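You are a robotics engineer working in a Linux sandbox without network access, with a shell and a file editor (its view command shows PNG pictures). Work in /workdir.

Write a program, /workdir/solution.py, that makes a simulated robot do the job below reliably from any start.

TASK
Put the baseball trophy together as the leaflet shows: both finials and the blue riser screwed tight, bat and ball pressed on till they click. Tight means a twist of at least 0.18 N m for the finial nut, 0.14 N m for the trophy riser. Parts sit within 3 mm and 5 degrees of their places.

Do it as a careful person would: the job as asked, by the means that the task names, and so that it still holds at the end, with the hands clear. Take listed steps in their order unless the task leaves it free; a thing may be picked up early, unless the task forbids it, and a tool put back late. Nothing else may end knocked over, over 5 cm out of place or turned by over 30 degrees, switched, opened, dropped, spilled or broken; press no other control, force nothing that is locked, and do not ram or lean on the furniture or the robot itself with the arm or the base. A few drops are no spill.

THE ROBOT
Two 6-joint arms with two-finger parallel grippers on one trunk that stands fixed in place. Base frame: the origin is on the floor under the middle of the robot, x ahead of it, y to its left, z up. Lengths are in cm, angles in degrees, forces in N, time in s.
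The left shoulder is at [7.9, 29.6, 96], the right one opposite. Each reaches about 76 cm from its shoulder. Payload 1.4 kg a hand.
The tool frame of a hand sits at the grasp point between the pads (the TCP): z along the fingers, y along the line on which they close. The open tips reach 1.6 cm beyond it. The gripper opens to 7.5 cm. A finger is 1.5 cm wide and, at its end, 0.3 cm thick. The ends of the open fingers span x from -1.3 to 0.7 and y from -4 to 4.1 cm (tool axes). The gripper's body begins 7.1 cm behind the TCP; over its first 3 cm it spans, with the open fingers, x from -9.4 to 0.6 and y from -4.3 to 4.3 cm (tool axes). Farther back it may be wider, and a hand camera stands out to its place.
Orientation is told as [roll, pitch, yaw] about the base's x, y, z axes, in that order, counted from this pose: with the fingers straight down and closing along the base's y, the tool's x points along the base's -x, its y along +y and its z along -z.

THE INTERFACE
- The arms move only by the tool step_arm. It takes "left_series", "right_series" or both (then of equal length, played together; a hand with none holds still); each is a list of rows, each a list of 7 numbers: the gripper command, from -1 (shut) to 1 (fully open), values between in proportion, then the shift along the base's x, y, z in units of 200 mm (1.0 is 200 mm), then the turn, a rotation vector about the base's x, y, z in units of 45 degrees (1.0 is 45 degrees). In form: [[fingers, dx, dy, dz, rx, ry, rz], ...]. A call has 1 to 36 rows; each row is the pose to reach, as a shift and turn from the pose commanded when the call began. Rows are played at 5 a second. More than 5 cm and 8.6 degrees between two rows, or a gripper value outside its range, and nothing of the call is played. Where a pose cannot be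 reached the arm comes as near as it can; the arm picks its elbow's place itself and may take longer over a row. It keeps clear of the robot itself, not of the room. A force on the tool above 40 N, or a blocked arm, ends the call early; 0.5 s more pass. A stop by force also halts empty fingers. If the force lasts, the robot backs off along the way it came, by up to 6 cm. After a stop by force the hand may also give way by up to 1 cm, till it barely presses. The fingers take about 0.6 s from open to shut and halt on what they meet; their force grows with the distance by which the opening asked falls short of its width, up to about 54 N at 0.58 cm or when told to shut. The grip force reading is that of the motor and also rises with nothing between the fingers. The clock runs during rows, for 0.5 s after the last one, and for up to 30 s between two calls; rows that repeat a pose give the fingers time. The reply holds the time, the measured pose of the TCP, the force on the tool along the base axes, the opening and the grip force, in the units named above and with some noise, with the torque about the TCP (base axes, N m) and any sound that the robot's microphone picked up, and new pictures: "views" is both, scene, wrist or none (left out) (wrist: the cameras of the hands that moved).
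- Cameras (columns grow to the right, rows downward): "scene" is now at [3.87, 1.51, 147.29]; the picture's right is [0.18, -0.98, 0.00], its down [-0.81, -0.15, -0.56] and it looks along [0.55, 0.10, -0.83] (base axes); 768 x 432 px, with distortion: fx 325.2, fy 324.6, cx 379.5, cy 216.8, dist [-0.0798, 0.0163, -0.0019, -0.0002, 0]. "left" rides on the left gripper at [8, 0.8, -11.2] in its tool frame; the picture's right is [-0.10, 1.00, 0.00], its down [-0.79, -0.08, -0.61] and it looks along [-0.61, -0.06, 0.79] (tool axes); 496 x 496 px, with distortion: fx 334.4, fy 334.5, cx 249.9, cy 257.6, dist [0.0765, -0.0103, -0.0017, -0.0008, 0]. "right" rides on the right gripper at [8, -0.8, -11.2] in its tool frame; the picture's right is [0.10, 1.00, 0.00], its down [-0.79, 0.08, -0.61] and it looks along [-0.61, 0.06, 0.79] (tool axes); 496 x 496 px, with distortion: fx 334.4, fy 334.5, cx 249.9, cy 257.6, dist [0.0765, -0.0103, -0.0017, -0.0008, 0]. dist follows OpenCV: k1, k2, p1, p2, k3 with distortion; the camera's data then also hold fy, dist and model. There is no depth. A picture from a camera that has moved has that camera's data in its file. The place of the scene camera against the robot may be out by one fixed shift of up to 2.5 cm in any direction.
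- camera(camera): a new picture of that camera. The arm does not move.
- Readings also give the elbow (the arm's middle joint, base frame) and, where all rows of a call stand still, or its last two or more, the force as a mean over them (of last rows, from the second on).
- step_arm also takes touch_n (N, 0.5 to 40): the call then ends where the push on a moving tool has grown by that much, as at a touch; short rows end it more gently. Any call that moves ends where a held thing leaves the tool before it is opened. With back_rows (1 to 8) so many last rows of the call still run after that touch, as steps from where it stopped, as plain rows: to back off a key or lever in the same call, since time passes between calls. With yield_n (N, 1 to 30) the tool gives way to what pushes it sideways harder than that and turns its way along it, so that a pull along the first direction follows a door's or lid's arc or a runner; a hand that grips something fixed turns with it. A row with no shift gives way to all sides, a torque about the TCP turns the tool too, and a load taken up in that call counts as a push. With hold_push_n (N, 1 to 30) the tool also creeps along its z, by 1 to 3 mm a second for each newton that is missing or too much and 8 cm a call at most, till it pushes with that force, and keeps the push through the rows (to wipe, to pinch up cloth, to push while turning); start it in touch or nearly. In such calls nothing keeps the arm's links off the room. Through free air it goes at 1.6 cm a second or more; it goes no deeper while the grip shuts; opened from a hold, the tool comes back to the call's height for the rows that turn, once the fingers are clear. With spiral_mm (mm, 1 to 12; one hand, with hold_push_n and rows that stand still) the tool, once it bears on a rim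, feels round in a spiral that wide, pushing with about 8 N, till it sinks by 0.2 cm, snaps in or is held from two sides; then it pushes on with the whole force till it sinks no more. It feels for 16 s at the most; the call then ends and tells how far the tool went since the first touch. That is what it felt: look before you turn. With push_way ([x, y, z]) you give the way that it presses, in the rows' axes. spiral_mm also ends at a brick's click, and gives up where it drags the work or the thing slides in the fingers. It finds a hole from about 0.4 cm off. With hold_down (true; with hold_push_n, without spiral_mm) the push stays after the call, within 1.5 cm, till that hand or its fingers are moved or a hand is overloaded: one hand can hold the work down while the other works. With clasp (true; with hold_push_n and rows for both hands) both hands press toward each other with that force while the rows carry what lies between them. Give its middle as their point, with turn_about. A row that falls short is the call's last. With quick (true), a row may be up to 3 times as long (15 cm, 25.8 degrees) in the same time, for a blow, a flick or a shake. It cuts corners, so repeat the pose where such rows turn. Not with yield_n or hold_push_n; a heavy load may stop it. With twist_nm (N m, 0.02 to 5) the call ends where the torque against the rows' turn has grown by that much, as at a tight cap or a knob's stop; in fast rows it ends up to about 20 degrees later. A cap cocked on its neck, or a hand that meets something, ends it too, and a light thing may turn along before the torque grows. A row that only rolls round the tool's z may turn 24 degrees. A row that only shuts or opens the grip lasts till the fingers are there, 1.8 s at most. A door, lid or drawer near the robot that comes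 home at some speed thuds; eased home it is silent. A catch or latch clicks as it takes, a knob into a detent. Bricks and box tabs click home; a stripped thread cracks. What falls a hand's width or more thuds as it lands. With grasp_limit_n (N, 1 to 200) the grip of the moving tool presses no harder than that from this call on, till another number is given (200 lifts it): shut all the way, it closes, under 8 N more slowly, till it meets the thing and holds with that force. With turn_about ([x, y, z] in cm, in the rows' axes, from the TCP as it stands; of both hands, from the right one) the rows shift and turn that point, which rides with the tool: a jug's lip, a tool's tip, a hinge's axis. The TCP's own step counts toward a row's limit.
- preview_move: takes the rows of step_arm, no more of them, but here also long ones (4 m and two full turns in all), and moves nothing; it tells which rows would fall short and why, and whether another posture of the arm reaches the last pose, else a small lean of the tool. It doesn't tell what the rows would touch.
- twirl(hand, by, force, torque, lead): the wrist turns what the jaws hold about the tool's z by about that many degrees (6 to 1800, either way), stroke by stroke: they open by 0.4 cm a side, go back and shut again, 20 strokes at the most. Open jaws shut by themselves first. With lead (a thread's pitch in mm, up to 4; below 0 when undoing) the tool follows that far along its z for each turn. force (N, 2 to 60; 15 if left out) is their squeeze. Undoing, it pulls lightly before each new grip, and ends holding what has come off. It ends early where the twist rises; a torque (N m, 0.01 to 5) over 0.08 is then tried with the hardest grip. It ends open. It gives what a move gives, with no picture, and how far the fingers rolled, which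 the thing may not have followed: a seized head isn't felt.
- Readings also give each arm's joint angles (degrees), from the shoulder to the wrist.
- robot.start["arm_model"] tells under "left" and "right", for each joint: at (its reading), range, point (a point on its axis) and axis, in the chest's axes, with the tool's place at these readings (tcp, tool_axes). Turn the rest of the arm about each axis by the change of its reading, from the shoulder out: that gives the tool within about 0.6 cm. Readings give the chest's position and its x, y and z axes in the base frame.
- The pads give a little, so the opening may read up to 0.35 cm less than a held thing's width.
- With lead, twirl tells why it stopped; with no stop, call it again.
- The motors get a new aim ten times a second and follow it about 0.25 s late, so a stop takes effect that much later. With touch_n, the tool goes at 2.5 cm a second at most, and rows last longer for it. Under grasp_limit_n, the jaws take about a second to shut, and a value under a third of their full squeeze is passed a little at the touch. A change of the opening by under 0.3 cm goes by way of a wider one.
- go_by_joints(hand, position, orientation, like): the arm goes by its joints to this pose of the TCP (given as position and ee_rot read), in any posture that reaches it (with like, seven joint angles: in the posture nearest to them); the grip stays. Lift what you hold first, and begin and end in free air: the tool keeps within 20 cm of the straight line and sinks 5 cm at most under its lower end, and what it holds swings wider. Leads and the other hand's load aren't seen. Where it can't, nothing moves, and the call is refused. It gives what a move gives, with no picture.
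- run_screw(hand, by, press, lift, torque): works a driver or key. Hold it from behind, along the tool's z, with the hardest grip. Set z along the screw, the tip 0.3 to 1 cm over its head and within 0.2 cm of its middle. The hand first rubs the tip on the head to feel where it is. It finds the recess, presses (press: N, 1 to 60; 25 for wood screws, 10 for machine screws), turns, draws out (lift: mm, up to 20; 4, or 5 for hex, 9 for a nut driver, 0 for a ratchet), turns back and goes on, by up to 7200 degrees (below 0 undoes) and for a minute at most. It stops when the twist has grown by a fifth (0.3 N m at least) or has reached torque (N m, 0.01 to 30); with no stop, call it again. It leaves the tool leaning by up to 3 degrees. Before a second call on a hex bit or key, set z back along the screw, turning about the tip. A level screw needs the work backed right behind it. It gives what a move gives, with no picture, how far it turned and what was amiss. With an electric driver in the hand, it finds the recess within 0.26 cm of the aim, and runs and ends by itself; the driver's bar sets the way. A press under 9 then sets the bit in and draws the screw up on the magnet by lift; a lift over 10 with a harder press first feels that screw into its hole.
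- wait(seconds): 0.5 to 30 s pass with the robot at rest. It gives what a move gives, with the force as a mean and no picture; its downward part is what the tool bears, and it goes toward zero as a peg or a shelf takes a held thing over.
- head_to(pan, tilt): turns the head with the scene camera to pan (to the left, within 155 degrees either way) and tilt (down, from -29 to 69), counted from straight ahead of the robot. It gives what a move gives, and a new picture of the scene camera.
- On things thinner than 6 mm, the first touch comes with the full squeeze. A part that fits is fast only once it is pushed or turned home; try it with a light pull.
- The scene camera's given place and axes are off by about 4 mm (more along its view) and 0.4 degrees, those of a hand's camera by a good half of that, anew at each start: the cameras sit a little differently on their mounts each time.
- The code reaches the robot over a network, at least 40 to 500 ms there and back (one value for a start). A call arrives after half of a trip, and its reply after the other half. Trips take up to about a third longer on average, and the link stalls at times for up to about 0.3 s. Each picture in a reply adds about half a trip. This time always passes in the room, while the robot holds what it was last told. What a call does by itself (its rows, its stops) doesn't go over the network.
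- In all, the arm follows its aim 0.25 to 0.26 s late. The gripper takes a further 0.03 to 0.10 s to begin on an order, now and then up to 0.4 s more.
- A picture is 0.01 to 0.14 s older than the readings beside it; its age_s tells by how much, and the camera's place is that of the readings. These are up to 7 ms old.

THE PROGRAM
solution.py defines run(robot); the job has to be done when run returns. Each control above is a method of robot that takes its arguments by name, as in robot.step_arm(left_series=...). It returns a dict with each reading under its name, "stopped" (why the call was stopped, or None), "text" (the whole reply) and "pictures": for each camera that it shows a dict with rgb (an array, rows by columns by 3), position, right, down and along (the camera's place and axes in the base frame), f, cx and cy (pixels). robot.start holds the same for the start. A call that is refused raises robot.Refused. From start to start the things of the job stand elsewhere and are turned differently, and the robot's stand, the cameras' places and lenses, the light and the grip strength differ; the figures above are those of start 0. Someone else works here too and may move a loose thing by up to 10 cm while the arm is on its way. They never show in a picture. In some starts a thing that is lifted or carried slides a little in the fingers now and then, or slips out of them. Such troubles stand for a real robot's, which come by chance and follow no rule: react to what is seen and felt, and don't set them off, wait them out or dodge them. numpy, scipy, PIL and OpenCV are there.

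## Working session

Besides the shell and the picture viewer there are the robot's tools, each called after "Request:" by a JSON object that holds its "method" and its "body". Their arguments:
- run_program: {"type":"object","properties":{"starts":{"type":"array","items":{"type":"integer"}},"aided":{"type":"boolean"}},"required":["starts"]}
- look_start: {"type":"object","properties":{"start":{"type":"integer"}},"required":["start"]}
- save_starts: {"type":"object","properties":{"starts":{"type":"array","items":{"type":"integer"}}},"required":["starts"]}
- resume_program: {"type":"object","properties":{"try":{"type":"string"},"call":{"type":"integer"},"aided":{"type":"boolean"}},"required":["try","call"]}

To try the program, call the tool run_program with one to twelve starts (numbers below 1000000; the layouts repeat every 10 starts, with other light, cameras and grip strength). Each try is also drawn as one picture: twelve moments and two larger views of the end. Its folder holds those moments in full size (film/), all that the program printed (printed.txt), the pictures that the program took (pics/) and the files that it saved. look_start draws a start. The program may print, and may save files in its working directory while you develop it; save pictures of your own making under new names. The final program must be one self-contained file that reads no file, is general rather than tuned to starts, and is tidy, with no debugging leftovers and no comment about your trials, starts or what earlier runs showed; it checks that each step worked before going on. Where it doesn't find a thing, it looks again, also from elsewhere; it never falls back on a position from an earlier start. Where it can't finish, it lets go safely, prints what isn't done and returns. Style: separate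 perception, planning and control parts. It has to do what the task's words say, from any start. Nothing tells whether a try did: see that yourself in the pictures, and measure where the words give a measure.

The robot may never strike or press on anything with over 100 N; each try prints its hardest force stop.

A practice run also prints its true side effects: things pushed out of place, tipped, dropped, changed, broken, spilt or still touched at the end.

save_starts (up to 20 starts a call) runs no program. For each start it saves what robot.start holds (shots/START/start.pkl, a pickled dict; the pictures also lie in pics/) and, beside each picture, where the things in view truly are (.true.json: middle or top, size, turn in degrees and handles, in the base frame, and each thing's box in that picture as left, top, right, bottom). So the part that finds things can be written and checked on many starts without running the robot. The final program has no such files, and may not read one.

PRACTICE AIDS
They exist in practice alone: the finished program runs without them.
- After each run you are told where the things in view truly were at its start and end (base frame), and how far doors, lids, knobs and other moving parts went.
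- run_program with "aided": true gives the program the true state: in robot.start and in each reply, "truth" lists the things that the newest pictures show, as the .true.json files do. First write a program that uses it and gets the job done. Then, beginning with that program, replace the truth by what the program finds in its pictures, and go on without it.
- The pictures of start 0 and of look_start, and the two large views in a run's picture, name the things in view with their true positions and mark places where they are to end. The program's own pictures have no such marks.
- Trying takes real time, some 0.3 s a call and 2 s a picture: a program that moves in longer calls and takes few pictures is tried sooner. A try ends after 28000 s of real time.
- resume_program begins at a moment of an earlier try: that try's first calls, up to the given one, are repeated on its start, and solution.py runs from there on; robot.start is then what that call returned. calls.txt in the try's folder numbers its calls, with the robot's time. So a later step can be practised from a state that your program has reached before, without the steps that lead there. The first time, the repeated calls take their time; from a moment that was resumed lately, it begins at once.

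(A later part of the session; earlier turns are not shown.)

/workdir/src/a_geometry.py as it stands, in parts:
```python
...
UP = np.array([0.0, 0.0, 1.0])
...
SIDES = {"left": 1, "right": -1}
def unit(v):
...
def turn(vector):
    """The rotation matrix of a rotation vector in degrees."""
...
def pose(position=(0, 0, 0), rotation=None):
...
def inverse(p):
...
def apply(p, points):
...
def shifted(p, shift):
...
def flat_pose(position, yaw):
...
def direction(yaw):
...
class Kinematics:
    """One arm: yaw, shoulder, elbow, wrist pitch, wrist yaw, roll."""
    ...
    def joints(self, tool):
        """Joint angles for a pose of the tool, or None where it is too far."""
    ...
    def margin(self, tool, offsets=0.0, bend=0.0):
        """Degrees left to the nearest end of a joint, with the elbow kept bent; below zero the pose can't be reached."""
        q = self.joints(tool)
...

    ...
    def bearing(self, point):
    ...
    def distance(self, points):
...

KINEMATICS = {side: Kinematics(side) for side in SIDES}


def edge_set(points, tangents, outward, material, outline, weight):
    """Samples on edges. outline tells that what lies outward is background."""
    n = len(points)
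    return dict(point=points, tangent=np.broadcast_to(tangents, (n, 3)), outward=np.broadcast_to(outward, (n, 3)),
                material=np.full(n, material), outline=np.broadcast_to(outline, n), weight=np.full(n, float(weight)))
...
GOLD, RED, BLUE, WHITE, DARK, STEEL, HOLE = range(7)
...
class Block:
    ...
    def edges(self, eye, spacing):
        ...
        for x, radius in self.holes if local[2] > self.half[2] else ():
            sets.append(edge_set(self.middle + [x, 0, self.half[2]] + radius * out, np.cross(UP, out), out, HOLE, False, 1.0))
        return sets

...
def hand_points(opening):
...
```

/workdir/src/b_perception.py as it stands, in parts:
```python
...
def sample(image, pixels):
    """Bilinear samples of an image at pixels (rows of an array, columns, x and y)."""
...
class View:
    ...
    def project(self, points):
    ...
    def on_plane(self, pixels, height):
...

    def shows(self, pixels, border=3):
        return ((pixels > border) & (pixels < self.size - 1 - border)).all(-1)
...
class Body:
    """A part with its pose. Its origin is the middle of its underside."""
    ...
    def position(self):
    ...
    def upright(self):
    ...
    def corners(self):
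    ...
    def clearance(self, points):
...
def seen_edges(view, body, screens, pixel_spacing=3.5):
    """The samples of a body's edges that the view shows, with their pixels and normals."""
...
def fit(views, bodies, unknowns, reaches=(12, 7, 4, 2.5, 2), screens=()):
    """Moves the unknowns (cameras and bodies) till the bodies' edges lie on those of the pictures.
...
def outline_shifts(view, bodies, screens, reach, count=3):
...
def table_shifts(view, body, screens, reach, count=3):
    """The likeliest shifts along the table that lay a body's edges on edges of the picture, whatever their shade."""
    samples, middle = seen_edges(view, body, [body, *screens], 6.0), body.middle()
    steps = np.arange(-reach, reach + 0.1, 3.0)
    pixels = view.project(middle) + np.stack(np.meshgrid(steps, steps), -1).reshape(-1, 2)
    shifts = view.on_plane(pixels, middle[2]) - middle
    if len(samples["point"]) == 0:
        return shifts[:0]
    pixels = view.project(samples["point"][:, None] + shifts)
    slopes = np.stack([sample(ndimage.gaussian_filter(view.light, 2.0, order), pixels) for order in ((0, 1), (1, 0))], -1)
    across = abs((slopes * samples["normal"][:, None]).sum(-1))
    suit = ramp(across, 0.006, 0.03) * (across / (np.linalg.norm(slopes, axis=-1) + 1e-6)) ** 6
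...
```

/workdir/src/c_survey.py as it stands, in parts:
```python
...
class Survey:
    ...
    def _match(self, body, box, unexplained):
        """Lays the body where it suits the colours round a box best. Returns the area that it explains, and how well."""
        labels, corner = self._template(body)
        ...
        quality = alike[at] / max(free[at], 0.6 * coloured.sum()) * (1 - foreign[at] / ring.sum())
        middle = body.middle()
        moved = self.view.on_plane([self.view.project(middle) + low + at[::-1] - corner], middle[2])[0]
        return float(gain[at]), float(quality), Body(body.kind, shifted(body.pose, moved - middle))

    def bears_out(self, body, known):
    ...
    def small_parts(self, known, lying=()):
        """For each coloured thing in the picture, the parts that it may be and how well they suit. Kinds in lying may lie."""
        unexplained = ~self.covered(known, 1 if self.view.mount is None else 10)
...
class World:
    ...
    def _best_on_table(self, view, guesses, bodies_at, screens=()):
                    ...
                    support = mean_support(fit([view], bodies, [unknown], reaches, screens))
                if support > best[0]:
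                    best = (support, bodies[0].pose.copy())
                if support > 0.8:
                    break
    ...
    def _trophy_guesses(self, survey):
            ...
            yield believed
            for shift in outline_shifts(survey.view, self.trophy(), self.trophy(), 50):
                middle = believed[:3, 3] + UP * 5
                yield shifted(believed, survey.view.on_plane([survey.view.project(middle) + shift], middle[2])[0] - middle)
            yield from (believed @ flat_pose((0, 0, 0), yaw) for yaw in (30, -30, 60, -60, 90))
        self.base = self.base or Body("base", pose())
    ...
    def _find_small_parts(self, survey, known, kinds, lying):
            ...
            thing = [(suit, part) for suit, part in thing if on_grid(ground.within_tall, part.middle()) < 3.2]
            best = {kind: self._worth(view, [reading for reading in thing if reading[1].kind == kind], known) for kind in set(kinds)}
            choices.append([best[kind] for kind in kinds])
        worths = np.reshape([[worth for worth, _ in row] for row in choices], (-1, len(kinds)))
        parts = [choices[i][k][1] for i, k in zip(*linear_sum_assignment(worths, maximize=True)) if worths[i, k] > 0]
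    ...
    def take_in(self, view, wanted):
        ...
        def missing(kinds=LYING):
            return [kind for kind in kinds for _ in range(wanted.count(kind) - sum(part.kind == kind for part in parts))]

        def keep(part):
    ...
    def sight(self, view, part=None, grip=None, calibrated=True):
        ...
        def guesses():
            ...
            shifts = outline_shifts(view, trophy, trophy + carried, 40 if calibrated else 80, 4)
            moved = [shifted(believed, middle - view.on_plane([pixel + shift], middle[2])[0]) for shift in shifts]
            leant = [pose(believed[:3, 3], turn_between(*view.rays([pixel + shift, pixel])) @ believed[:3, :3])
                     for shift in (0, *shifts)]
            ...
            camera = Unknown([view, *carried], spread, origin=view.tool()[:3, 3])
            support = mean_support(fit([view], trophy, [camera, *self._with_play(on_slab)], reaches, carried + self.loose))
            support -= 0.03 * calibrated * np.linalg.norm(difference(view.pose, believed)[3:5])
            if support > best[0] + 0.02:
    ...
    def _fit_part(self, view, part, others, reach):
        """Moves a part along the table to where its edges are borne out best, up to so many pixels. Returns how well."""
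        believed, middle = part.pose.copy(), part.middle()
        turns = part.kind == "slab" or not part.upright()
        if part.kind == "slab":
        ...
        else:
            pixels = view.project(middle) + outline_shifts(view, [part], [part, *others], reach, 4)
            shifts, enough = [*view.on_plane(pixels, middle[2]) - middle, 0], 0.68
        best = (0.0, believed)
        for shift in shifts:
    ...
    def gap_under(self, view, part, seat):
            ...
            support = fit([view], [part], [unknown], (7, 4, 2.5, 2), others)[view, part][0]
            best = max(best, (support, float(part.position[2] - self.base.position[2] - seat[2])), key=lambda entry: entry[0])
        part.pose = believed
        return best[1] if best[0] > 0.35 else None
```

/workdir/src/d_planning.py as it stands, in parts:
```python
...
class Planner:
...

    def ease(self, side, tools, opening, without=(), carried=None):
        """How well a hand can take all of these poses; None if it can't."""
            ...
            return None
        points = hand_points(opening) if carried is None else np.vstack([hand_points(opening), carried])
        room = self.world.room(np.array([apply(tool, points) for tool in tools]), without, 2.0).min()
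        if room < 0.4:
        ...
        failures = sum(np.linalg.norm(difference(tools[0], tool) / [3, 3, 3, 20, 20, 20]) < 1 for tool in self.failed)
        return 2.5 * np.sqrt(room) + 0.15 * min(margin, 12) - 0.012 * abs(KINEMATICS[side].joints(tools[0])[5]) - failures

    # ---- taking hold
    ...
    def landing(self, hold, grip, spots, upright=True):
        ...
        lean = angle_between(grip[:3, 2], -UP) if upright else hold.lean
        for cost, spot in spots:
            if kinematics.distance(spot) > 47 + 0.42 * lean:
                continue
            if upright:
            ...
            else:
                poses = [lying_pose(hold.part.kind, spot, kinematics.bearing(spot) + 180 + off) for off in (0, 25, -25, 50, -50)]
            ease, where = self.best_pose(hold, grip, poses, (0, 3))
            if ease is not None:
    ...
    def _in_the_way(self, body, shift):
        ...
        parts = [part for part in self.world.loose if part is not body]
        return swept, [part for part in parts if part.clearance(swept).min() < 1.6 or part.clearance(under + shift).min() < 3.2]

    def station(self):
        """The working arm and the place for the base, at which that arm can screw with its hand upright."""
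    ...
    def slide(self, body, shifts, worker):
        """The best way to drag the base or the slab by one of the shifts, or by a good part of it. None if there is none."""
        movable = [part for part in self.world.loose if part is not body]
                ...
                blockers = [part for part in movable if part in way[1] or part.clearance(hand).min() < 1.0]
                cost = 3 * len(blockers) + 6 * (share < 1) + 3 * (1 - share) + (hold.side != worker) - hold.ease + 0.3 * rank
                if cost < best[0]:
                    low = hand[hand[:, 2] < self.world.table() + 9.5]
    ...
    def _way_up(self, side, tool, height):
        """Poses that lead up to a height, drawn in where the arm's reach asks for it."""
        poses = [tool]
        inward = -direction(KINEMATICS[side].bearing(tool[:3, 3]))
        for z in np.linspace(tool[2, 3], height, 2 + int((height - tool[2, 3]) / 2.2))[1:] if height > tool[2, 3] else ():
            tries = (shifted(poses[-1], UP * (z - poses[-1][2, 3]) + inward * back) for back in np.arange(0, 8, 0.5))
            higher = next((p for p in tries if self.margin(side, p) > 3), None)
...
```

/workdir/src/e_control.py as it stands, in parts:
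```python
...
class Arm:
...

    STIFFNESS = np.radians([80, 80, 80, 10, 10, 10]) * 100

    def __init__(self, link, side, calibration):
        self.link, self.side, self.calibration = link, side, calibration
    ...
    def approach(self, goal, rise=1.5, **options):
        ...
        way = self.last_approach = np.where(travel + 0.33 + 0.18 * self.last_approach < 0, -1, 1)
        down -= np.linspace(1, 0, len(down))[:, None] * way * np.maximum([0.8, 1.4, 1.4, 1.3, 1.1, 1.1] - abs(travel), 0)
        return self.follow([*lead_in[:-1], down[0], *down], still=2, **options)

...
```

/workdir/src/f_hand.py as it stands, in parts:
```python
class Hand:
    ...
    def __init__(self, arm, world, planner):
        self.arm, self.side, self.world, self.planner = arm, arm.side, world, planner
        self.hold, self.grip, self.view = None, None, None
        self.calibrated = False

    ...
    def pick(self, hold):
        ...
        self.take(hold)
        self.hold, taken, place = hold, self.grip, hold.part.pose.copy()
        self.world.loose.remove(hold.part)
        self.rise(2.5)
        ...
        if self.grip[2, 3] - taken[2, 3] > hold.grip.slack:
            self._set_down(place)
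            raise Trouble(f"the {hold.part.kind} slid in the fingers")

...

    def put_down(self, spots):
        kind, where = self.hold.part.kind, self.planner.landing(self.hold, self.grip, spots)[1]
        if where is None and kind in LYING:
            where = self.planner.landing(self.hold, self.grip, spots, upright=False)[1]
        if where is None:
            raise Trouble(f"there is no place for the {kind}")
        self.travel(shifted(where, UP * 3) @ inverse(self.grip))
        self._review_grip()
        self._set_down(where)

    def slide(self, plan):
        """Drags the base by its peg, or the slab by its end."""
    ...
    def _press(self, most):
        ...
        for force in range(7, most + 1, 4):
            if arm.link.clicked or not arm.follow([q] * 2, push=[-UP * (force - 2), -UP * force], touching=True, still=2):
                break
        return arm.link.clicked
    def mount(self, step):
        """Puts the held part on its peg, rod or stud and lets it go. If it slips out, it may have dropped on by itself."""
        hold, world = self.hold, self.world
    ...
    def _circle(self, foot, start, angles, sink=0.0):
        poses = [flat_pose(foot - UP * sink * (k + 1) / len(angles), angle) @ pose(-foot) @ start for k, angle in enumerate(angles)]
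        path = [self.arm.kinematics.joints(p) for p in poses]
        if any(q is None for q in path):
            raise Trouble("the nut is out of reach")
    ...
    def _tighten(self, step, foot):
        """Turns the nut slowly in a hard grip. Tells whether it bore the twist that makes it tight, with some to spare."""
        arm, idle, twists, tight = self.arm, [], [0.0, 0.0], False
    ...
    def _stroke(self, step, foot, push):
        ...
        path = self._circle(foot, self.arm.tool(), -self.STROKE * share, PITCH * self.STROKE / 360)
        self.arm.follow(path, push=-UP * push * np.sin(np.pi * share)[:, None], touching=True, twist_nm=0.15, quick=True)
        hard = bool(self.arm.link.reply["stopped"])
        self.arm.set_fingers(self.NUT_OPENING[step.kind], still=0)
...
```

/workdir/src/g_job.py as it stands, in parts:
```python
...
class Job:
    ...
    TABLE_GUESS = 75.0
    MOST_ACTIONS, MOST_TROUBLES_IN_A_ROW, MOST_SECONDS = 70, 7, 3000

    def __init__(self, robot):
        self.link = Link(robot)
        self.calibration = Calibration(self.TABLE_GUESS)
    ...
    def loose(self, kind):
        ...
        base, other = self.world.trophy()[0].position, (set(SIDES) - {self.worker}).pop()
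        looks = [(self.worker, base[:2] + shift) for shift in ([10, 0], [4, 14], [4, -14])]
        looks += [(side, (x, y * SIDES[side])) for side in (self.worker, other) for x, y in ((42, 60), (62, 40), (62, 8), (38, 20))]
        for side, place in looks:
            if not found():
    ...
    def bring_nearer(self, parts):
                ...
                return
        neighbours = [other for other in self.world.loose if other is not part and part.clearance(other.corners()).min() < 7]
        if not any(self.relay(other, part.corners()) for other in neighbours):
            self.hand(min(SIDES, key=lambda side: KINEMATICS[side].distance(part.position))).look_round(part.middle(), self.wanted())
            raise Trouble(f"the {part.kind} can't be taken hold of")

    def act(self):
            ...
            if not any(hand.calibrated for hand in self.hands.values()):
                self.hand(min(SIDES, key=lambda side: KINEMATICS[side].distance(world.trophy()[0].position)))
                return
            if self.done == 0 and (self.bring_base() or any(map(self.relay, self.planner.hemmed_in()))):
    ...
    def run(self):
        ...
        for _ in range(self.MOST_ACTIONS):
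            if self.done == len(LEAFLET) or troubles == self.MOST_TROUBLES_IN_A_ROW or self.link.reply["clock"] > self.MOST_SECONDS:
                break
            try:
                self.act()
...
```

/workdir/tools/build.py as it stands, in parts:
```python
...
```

```bash
cd /workdir && cp -r src old/src_025b && python3 - <<'E'
def sub(f, *pairs):
    p=f'/workdir/src/{f}.py'; s=open(p).read()
    for a,b in pairs:
        assert s.count(a)==1,(f,s.count(a),a)
        s=s.replace(a,b)
    open(p,'w').write(s)

sub('a_geometry',
('''"""Degrees left to the nearest end of a joint, with the elbow kept bent; below zero the pose can't be reached."""''',
 '''"""Degrees left to the nearest end of a joint, with the elbow kept bent; below zero it is out of reach."""'''),
('''            sets.append(edge_set(self.middle + [x, 0, self.half[2]] + radius * out, np.cross(UP, out), out, HOLE, False, 1.0))
''','''            rim = self.middle + [x, 0, self.half[2]] + radius * out
            sets.append(edge_set(rim, np.cross(UP, out), out, HOLE, False, 1.0))
'''),
('''KINEMATICS = {side: Kinematics(side) for side in SIDES}

''','''KINEMATICS = {side: Kinematics(side) for side in SIDES}


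def nearer_side(point):
    return min(SIDES, key=lambda side: KINEMATICS[side].distance(point))

'''))

sub('b_perception',
('''    def shows(self, pixels, border=3):''','''    def level_shifts(self, point, pixel_shifts):
        """The level shifts that move a point by so many pixels in the picture."""
        return self.on_plane(self.project(point) + np.reshape(pixel_shifts, (-1, 2)), point[2]) - point

    def shows(self, pixels, border=3):'''),
('''    samples, middle = seen_edges(view, body, [body, *screens], 6.0), body.middle()
    steps = np.arange(-reach, reach + 0.1, 3.0)
    pixels = view.project(middle) + np.stack(np.meshgrid(steps, steps), -1).reshape(-1, 2)
    shifts = view.on_plane(pixels, middle[2]) - middle
''','''    samples = seen_edges(view, body, [body, *screens], 6.0)
    steps = np.arange(-reach, reach + 0.1, 3.0)
    shifts = view.level_shifts(body.middle(), np.stack(np.meshgrid(steps, steps), -1))
'''),
('''    slopes = np.stack([sample(ndimage.gaussian_filter(view.light, 2.0, order), pixels) for order in ((0, 1), (1, 0))], -1)
''','''    gradient = [ndimage.gaussian_filter(view.light, 2.0, order) for order in ((0, 1), (1, 0))]
    slopes = np.stack([sample(image, pixels) for image in gradient], -1)
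'''))

sub('c_survey',
('''"""Lays the body where it suits the colours round a box best. Returns the area that it explains, and how well."""''',
 '''"""Lays the body where it best suits the colours round a box: (area explained, how well, body)."""'''),
('''        middle = body.middle()
        moved = self.view.on_plane([self.view.project(middle) + low + at[::-1] - corner], middle[2])[0]
        return float(gain[at]), float(quality), Body(body.kind, shifted(body.pose, moved - middle))
''','''        shift = self.view.level_shifts(body.middle(), low + at[::-1] - corner)[0]
        return float(gain[at]), float(quality), Body(body.kind, shifted(body.pose, shift))
'''),
('''"""For each coloured thing in the picture, the parts that it may be and how well they suit. Kinds in lying may lie."""''',
 '''"""For each coloured thing, the parts that it may be and how well they suit. Kinds in lying may lie."""'''),
('''            for shift in outline_shifts(survey.view, self.trophy(), self.trophy(), 50):
                middle = believed[:3, 3] + UP * 5
                yield shifted(believed, survey.view.on_plane([survey.view.project(middle) + shift], middle[2])[0] - middle)
''','''            pixels = outline_shifts(survey.view, self.trophy(), self.trophy(), 50)
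            for shift in survey.view.level_shifts(believed[:3, 3] + UP * 5, pixels):
                yield shifted(believed, shift)
'''),
('''            best = {kind: self._worth(view, [reading for reading in thing if reading[1].kind == kind], known) for kind in set(kinds)}
''','''            best = {kind: self._worth(view, [reading for reading in thing if reading[1].kind == kind], known)
                    for kind in set(kinds)}
'''),
('''            return [kind for kind in kinds for _ in range(wanted.count(kind) - sum(part.kind == kind for part in parts))]
''','''            found = [part.kind for part in parts]
            return [kind for kind in kinds for _ in range(wanted.count(kind) - found.count(kind))]
'''),
('''            moved = [shifted(believed, middle - view.on_plane([pixel + shift], middle[2])[0]) for shift in shifts]
''','''            moved = [shifted(believed, -shift) for shift in view.level_shifts(middle, shifts)]
'''),
('''            support = mean_support(fit([view], trophy, [camera, *self._with_play(on_slab)], reaches, carried + self.loose))
''','''            unknowns = [camera, *self._with_play(on_slab)]
            support = mean_support(fit([view], trophy, unknowns, reaches, carried + self.loose))
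'''),
('''"""Moves a part along the table to where its edges are borne out best, up to so many pixels. Returns how well."""
        believed, middle = part.pose.copy(), part.middle()
''','''"""Moves a part along the table, up to so many pixels, till its edges are borne out. Returns how well."""
        believed = part.pose.copy()
'''),
('''            pixels = view.project(middle) + outline_shifts(view, [part], [part, *others], reach, 4)
            shifts, enough = [*view.on_plane(pixels, middle[2]) - middle, 0], 0.68
''','''            pixels = outline_shifts(view, [part], [part, *others], reach, 4)
            shifts, enough = [*view.level_shifts(part.middle(), pixels), 0], 0.68
'''),
('''            best = max(best, (support, float(part.position[2] - self.base.position[2] - seat[2])), key=lambda entry: entry[0])
''','''            if support > best[0]:
                best = (support, float(part.position[2] - self.base.position[2] - seat[2]))
'''))

sub('d_planning',
('''    def ease(self, side, tools, opening, without=(), carried=None):''','''    def ease(self, side, tools, opening, without=()):'''),
('''        points = hand_points(opening) if carried is None else np.vstack([hand_points(opening), carried])
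''','''        points = hand_points(opening)
'''),
('''        return 2.5 * np.sqrt(room) + 0.15 * min(margin, 12) - 0.012 * abs(KINEMATICS[side].joints(tools[0])[5]) - failures
''','''        roll = KINEMATICS[side].joints(tools[0])[5]
        return 2.5 * np.sqrt(room) + 0.15 * min(margin, 12) - 0.012 * abs(roll) - failures
'''),
('''                poses = [lying_pose(hold.part.kind, spot, kinematics.bearing(spot) + 180 + off) for off in (0, 25, -25, 50, -50)]
''','''                inward = kinematics.bearing(spot) + 180
                poses = [lying_pose(hold.part.kind, spot, inward + off) for off in (0, 25, -25, 50, -50)]
'''),
('''        return swept, [part for part in parts if part.clearance(swept).min() < 1.6 or part.clearance(under + shift).min() < 3.2]
''','''        return swept, [part for part in parts
                       if part.clearance(swept).min() < 1.6 or part.clearance(under + shift).min() < 3.2]
'''),
('''"""The best way to drag the base or the slab by one of the shifts, or by a good part of it. None if there is none."""''',
 '''"""The best way to drag the base or the slab by one of the shifts, or by a good part of it; or None."""'''),
('''                cost = 3 * len(blockers) + 6 * (share < 1) + 3 * (1 - share) + (hold.side != worker) - hold.ease + 0.3 * rank
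''','''                cost = (3 * len(blockers) + 6 * (share < 1) + 3 * (1 - share) + (hold.side != worker) - hold.ease
                        + 0.3 * rank)
'''),
('''        poses = [tool]
        inward = -direction(KINEMATICS[side].bearing(tool[:3, 3]))
        for z in np.linspace(tool[2, 3], height, 2 + int((height - tool[2, 3]) / 2.2))[1:] if height > tool[2, 3] else ():
''','''        poses, rise = [tool], height - tool[2, 3]
        inward = -direction(KINEMATICS[side].bearing(tool[:3, 3]))
        for z in np.linspace(tool[2, 3], height, 2 + int(rise / 2.2))[1:] if rise > 0 else ():
'''))

sub('e_control',
('''        down -= np.linspace(1, 0, len(down))[:, None] * way * np.maximum([0.8, 1.4, 1.4, 1.3, 1.1, 1.1] - abs(travel), 0)
''','''        down -= np.linspace(1, 0, len(down))[:, None] * way * np.maximum(self.RUN_UP - abs(travel), 0)
'''),
('''    STIFFNESS = np.radians([80, 80, 80, 10, 10, 10]) * 100
''','''    STIFFNESS = np.radians([80, 80, 80, 10, 10, 10]) * 100
    RUN_UP = np.array([0.8, 1.4, 1.4, 1.3, 1.1, 1.1])
'''))

sub('f_hand',
('''        self.hold, self.grip, self.view = None, None, None
''','''        self.hold, self.grip, self.taken_from, self.view = None, None, None, None
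'''),
('''        self.hold, taken, place = hold, self.grip, hold.part.pose.copy()
''','''        self.hold, self.taken_from, taken = hold, hold.part.pose.copy(), self.grip
'''),
('''            self._set_down(place)
''','''            self._set_down(self.taken_from)
'''),
('''    def put_down(self, spots):
        kind, where = self.hold.part.kind, self.planner.landing(self.hold, self.grip, spots)[1]
        if where is None and kind in LYING:
            where = self.planner.landing(self.hold, self.grip, spots, upright=False)[1]
        if where is None:
            raise Trouble(f"there is no place for the {kind}")
        self.travel(shifted(where, UP * 3) @ inverse(self.grip))
        self._review_grip()
        self._set_down(where)
''','''    def put_down(self, spots):
        """Sets the held part down at the first spot that the hand can reach, or else back where it was."""
        kind, where = self.hold.part.kind, self.planner.landing(self.hold, self.grip, spots)[1]
        if where is None and kind in LYING:
            where = self.planner.landing(self.hold, self.grip, spots, upright=False)[1]
        if where is None:
            where = self.taken_from
        self.travel(self.planner.over(self.side, where @ inverse(self.grip), 3))
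        self._review_grip()
        self._set_down(where)
'''),
('''            if arm.link.clicked or not arm.follow([q] * 2, push=[-UP * (force - 2), -UP * force], touching=True, still=2):
''','''            push = [-UP * (force - 2), -UP * force]
            if arm.link.clicked or not arm.follow([q] * 2, push=push, touching=True, still=2):
'''),
('''"""Puts the held part on its peg, rod or stud and lets it go. If it slips out, it may have dropped on by itself."""''',
 '''"""Puts the held part on its pin and lets it go. If it slips out there, it may have dropped on by itself."""'''),
('''        poses = [flat_pose(foot - UP * sink * (k + 1) / len(angles), angle) @ pose(-foot) @ start for k, angle in enumerate(angles)]
''','''        poses = [flat_pose(foot - UP * sink * (k + 1) / len(angles), angle) @ pose(-foot) @ start
                 for k, angle in enumerate(angles)]
'''),
('''"""Turns the nut slowly in a hard grip. Tells whether it bore the twist that makes it tight, with some to spare."""''',
 '''"""Turns the nut slowly in a hard grip. Tells whether it bore its twist, with some to spare."""'''),
('''        self.arm.follow(path, push=-UP * push * np.sin(np.pi * share)[:, None], touching=True, twist_nm=0.15, quick=True)
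''','''        pushes = -UP * push * np.sin(np.pi * share)[:, None]
        self.arm.follow(path, push=pushes, touching=True, twist_nm=0.15, quick=True)
'''))

sub('g_job',
('''    MOST_ACTIONS, MOST_TROUBLES_IN_A_ROW, MOST_SECONDS = 70, 7, 3000
''','''    MOST_ACTIONS, MOST_TROUBLES_IN_A_ROW, MOST_SECONDS = 70, 7, 3000
    ROUND_THE_BASE = ((10, 0), (4, 14), (4, -14))
    ROUND_AN_ARM = ((42, 60), (62, 40), (62, 8), (38, 20))
'''),
('''for shift in ([10, 0], [4, 14], [4, -14])]
        looks += [(side, (x, y * SIDES[side])) for side in (self.worker, other) for x, y in ((42, 60), (62, 40), (62, 8), (38, 20))]
''','''for shift in self.ROUND_THE_BASE]
        looks += [(side, (x, y * SIDES[side])) for side in (self.worker, other) for x, y in self.ROUND_AN_ARM]
'''),
('''        neighbours = [other for other in self.world.loose if other is not part and part.clearance(other.corners()).min() < 7]
''','''        neighbours = [other for other in self.world.loose
                      if other is not part and part.clearance(other.corners()).min() < 7]
'''),
('''            self.hand(min(SIDES, key=lambda side: KINEMATICS[side].distance(part.position))).look_round(part.middle(), self.wanted())
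''','''            self.hand(nearer_side(part.position)).look_round(part.middle(), self.wanted())
'''),
('''                self.hand(min(SIDES, key=lambda side: KINEMATICS[side].distance(world.trophy()[0].position)))
''','''                self.hand(nearer_side(world.trophy()[0].position))
'''),
('''            if self.done == len(LEAFLET) or troubles == self.MOST_TROUBLES_IN_A_ROW or self.link.reply["clock"] > self.MOST_SECONDS:
                break
''','''            late = self.link.reply["clock"] > self.MOST_SECONDS
            if self.done == len(LEAFLET) or troubles == self.MOST_TROUBLES_IN_A_ROW or late:
                break
'''))
E
awk 'length>120 {print FILENAME":"FNR": "$0}' src/*.py; python3 tools/build.py; sed -n 80,140p tools/fake.py
```

```text
2374 lines
def take_in(W,view,wanted):
    W.base=W.base or Body('base',pose()); W.calibration.state[30]=74; W.calibration.loosen_base(0,0,BASE.pose); W.ground=GROUND; W.eye=EYE
    W.loose=[Body(b.kind,b.pose.copy()) for b in T if b is not BASE and b not in MOUNTED]
def sight(W,view,part=None,grip=None,calibrated=True): W.calibration.loosen_base(0,0,BASE.pose); W.trophy(); return inverse(BASE.pose)@view.t
World.take_in=take_in; World.sight=sight; World.locate=lambda *a,**k:None; World.gap_under=lambda W,v,p,seat:max(0,.6-R.turned/3600) if p.kind in('finial','riser') else 0.
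World.measure_grip=lambda W,view,part,grip:[h[1] for h in R.held.values() if h][0]
def wrap(cls,name,fmt):
    f=getattr(cls,name)
    def g(s,*a,**k):
        t=time.process_time(); r=f(s,*a,**k); dt=time.process_time()-t; m=fmt(s,a,r)
        if m and (cls is not Planner or VERB or dt>2): print(f'  {R.clock:5.0f} {name} {m}'+(f' [{dt:.1f}s]' if cls is Planner else ''))
        return r
    setattr(cls,name,g)
wrap(Hand,'pick',lambda s,a,r:f'{s.side} {a[0].part.kind} {a[0].part.position[:2].round()} lean {a[0].lean} ease {a[0].ease:.1f}')
wrap(Hand,'put_down',lambda s,a,r:f'{s.world.loose[-1].position[:2].round()}')
wrap(Hand,'slide',lambda s,a,r:f'{s.side} {a[0].hold.part.kind} by {a[0].shift[:2].round()} to {a[0].hold.part.position[:2].round()} lean {a[0].hold.lean}')
for n in ('station','slide','relay','direct_hold'): wrap(Planner,n,lambda s,a,r:str(r)[:50] if isinstance(r,tuple) and isinstance(r[0],str) else 'ok' if r else 'none')
_print=print
def print(*a):
    if 'is on,' not in str(a[0]): _print(*a)
Job.MOST_ACTIONS=int(os.environ.get('N',24)); t=time.process_time(); print('=== layout',L); J=Job(R); J.run()
print(f'  clock {R.clock:.0f} calls {R.calls} pics {R.pics} cpu {time.process_time()-t:.0f} hits {R.hits}')

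if J.done<8: print('base',BASE.position[:2],heading(BASE.pose[:,0]),[(b.kind,b.position[:2].round()) for b in T if b not in MOUNTED])
```

```bash
cd /workdir && cat > tools/sub.py <<'E'
def sub(f, *pairs):
    p=f'/workdir/src/{f}.py'; s=open(p).read()
    for a,b in pairs:
        assert s.count(a)==1,(f,s.count(a),a)
        s=s.replace(a,b)
    open(p,'w').write(s)
E
python3 - <<'E'
exec(open('/workdir/tools/sub.py').read())
sub('f_hand',
('''        """Sets the held part down at the first spot that the hand can reach, or else back where it was."""
        kind, where = self.hold.part.kind, self.planner.landing(self.hold, self.grip, spots)[1]
        if where is None and kind in LYING:
            where = self.planner.landing(self.hold, self.grip, spots, upright=False)[1]
        if where is None:
            where = self.taken_from
        self.travel(self.planner.over(self.side, where @ inverse(self.grip), 3))
        self._review_grip()
        self._set_down(where)
''','''        """Sets the held part down at the first spot that the hand can reach, or else back where it was."""
        hold = self.hold
        ways = [(self.grip, True), (inverse(hold.relative), True)] + [(self.grip, False)] * (hold.part.kind in LYING)
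        landings = (self.planner.landing(hold, grip, spots, upright)[1] for grip, upright in ways)
        where = next((where for where in landings if where is not None), self.taken_from)
        self.travel(self.planner.over(self.side, where @ inverse(self.grip), 3))
        self._review_grip()
        self._set_down(where)
        if where is self.taken_from:
            raise Trouble(f"there is no other place for the {hold.part.kind}")
'''))
sub('d_planning',
('''        for cost, spot in spots:
            if kinematics.distance(spot) > 47 + 0.42 * lean:
''','''        for cost, (x, y, _) in spots:
            spot = np.array([x, y, self.world.table()])
            if kinematics.distance(spot) > 47 + 0.42 * lean:
'''))
E
python3 tools/build.py; for l in 0 4 9; do timeout 200 python3 tools/fake.py $l | tail -22; done
```

```text
2376 lines
=== layout 0
     52 pick left column [45. 34.] lean 16 ease 5.3
     64 put_down [50. 40.]
     89 pick left column [51. 22.] lean 16 ease 5.3
    103 put_down [44. 46.]
    138 slide left base by [-16.  12.] to [39. 26.] lean 24
    169 pick left bat [46.  1.] lean 16 ease 5.3
    217 pick left column [44. 46.] lean 16 ease 5.3
    274 pick left column [50. 40.] lean 16 ease 5.3
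    333 pick left slab [68. 35.] lean 32 ease 3.7
    388 pick left finial [40. -5.] lean 16 ease 5.3
    611 pick left finial [ 46. -15.] lean 32 ease 4.8
    851 pick right riser [ 70. -12.] lean 49 ease 4.1
    865 put_down [50. 16.]
    897 pick left riser [50. 16.] lean 16 ease 4.8
   1114 pick left ball [42.  8.] lean 24 ease 5.3
the trophy is put together
  clock 1143 calls 480 pics 121 cpu 16 hits set()
=== layout 4
     89 slide left base by [-21. -12.] to [ 30. -15.] lean 32
    128 pick right bat [42. 14.] lean 24 ease 4.7
    186 pick right column [50. 14.] lean 32 ease 3.5
    247 pick left column [57. 15.] lean 24 ease 5.1
    260 put_down [42. -2.]
    291 pick right column [42. -2.] lean 16 ease 5.2
    361 slide left slab by [-13.   5.] to [61.  7.] lean 49
    395 pick right slab [61.  7.] lean 49 ease 3.4
    408 put_down [52. -6.]
    443 pick right slab [52. -6.] lean 16 ease 4.5
    507 pick right finial [37.  6.] lean 16 ease 5.3
    729 pick right finial [32. -1.] lean 8 ease 5.1
    951 pick right riser [ 41. -33.] lean 24 ease 4.4
   1171 pick right ball [ 41. -25.] lean 24 ease 5.2
the trophy is put together
  clock 1201 calls 484 pics 119 cpu 17 hits {('table', 3, None), ('tall', 5), ('table', 3, 'slab')}
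     67 put_down [50. 42.]
     92 pick left slab [54. 24.] lean 32 ease 4.1
    105 put_down [64. 36.]
    131 pick left column [42. 26.] lean 16 ease 5.3
    145 put_down [42. -2.]
    184 slide left base by [-17.  16.] to [41. 28.] lean 32
    212 pick left bat [50. 42.] lean 16 ease 5.3
    264 pick left column [42. -2.] lean 16 ease 5.3
    323 pick left column [43.  8.] lean 16 ease 5.3
    381 pick left slab [64. 36.] lean 32 ease 4.5
    437 pick left finial [52. -6.] lean 32 ease 4.8
    663 pick left finial [ 44. -21.] lean 39 ease 4.5
    676 put_down [46.  8.]
    704 pick left finial [46.  8.] lean 16 ease 5.3
    926 pick left riser [ 56. -10.] lean 45 ease 4.3
    940 put_down [46.  8.]
    969 pick left riser [46.  8.] lean 16 ease 5.3
   1203 pick right ball [ 50. -26.] lean 24 ease 5.3
   1216 put_down [46.  8.]
   1245 pick left ball [46.  8.] lean 24 ease 5.3
the trophy is put together
  clock 1273 calls 525 pics 136 cpu 18 hits set()
```

```bash
cd /workdir && cat > tools/drop.py <<'E'


# ---- drop test: knocks each small part over on purpose and lets the job stand it up again
_MOST_TROUBLES = 40
def _truth_of(kind):
    return [(t['centre'], t.get('tilt')) for t in _S['truth'] if _KIND[t['name']] == kind]
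def _drop(job, kind, rng):
    job.take_stock()
    holds = [h for part in job.loose(kind) if part.upright() for side in SIDES for h in job.planner.holds(side, part)[:3] if h.lean <= 32]
    if not holds: return False
    hold = max(holds, key=lambda h: h.ease)
    hand = job.hand(hold.side); hand.pick(hold); hand.rise(2.5 if kind in ('bat', 'column', 'ball') else 5.5)
    tool = hand.arm.tool()
    for tilt in (50, 45, 40, 33):
        for axis in rng.permutation([-tool[:3, 1], -tool[:3, 1], np.cross(tool[:3, 1], UP), np.cross(UP, tool[:3, 1])]):
            goal = pose(tool[:3, 3], turn(unit(axis) * tilt) @ tool[:3, :3])
            pts = apply(goal, hand_points(7.5))
            if job.planner.margin(hand.side, goal) > 3 and job.world.room(pts).min() > 1 and pts[:, 2].min() > job.world.table() + 1.5:
                hand.arm.follow(hand.arm.line(goal)); hand.hold = None
                hand.arm.set_fingers(7.5, still=4); hand.rise(3); hand.arm.follow(hand.arm.line(pose(hand.arm.tool()[:3, 3], tool[:3, :3])))
                _t('DROPPED', kind, tilt)
                return True
    job.make_safe()
    return False
def _drop_test(job):
    rng = np.random.default_rng(int(abs(job.link.reply['left_position'][0]) * 100))
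    job.take_stock(); job.hand(nearer_side(job.world.trophy()[0].position)); job.take_stock()
    job.worker, _ = job.planner.station()
    for kind in rng.permutation(list(LYING)):
        kind = str(kind)
        try:
            if not _drop(job, kind, rng):
                print(kind, 'not dropped'); continue
        except MISHAPS as e:
            print(kind, 'drop failed', e); job.make_safe(); continue
        for attempt in range(5):
            try:
                job.take_stock()
                if attempt == 0: print(kind, 'dropped to', _truth_of(kind))
                _t('TRUTH', kind, _truth_of(kind))
                if sum(p.kind == kind for p in job.world.loose) < job.wanted().count(kind):
                    if job.wanted().count(kind) == 2: print('  missing'); break
                parts = job.loose(kind)
                lying = [p for p in parts if not p.upright()]
                if not lying:
                    print('  believed upright after', attempt, _truth_of(kind)); break
                job.bring_nearer(lying)
            except MISHAPS as e:
                print('  trouble', repr(e)); _t('TROUBLE', e); job.make_safe()
        else:
            print('  gave up', _truth_of(kind))
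    job.take_stock()
_HOOKS.append(lambda job: setattr(job, 'run', lambda: _drop_test(job)))
E
python3 tools/build.py tools/trace.py tools/drop.py
```

```text
2534 lines
```

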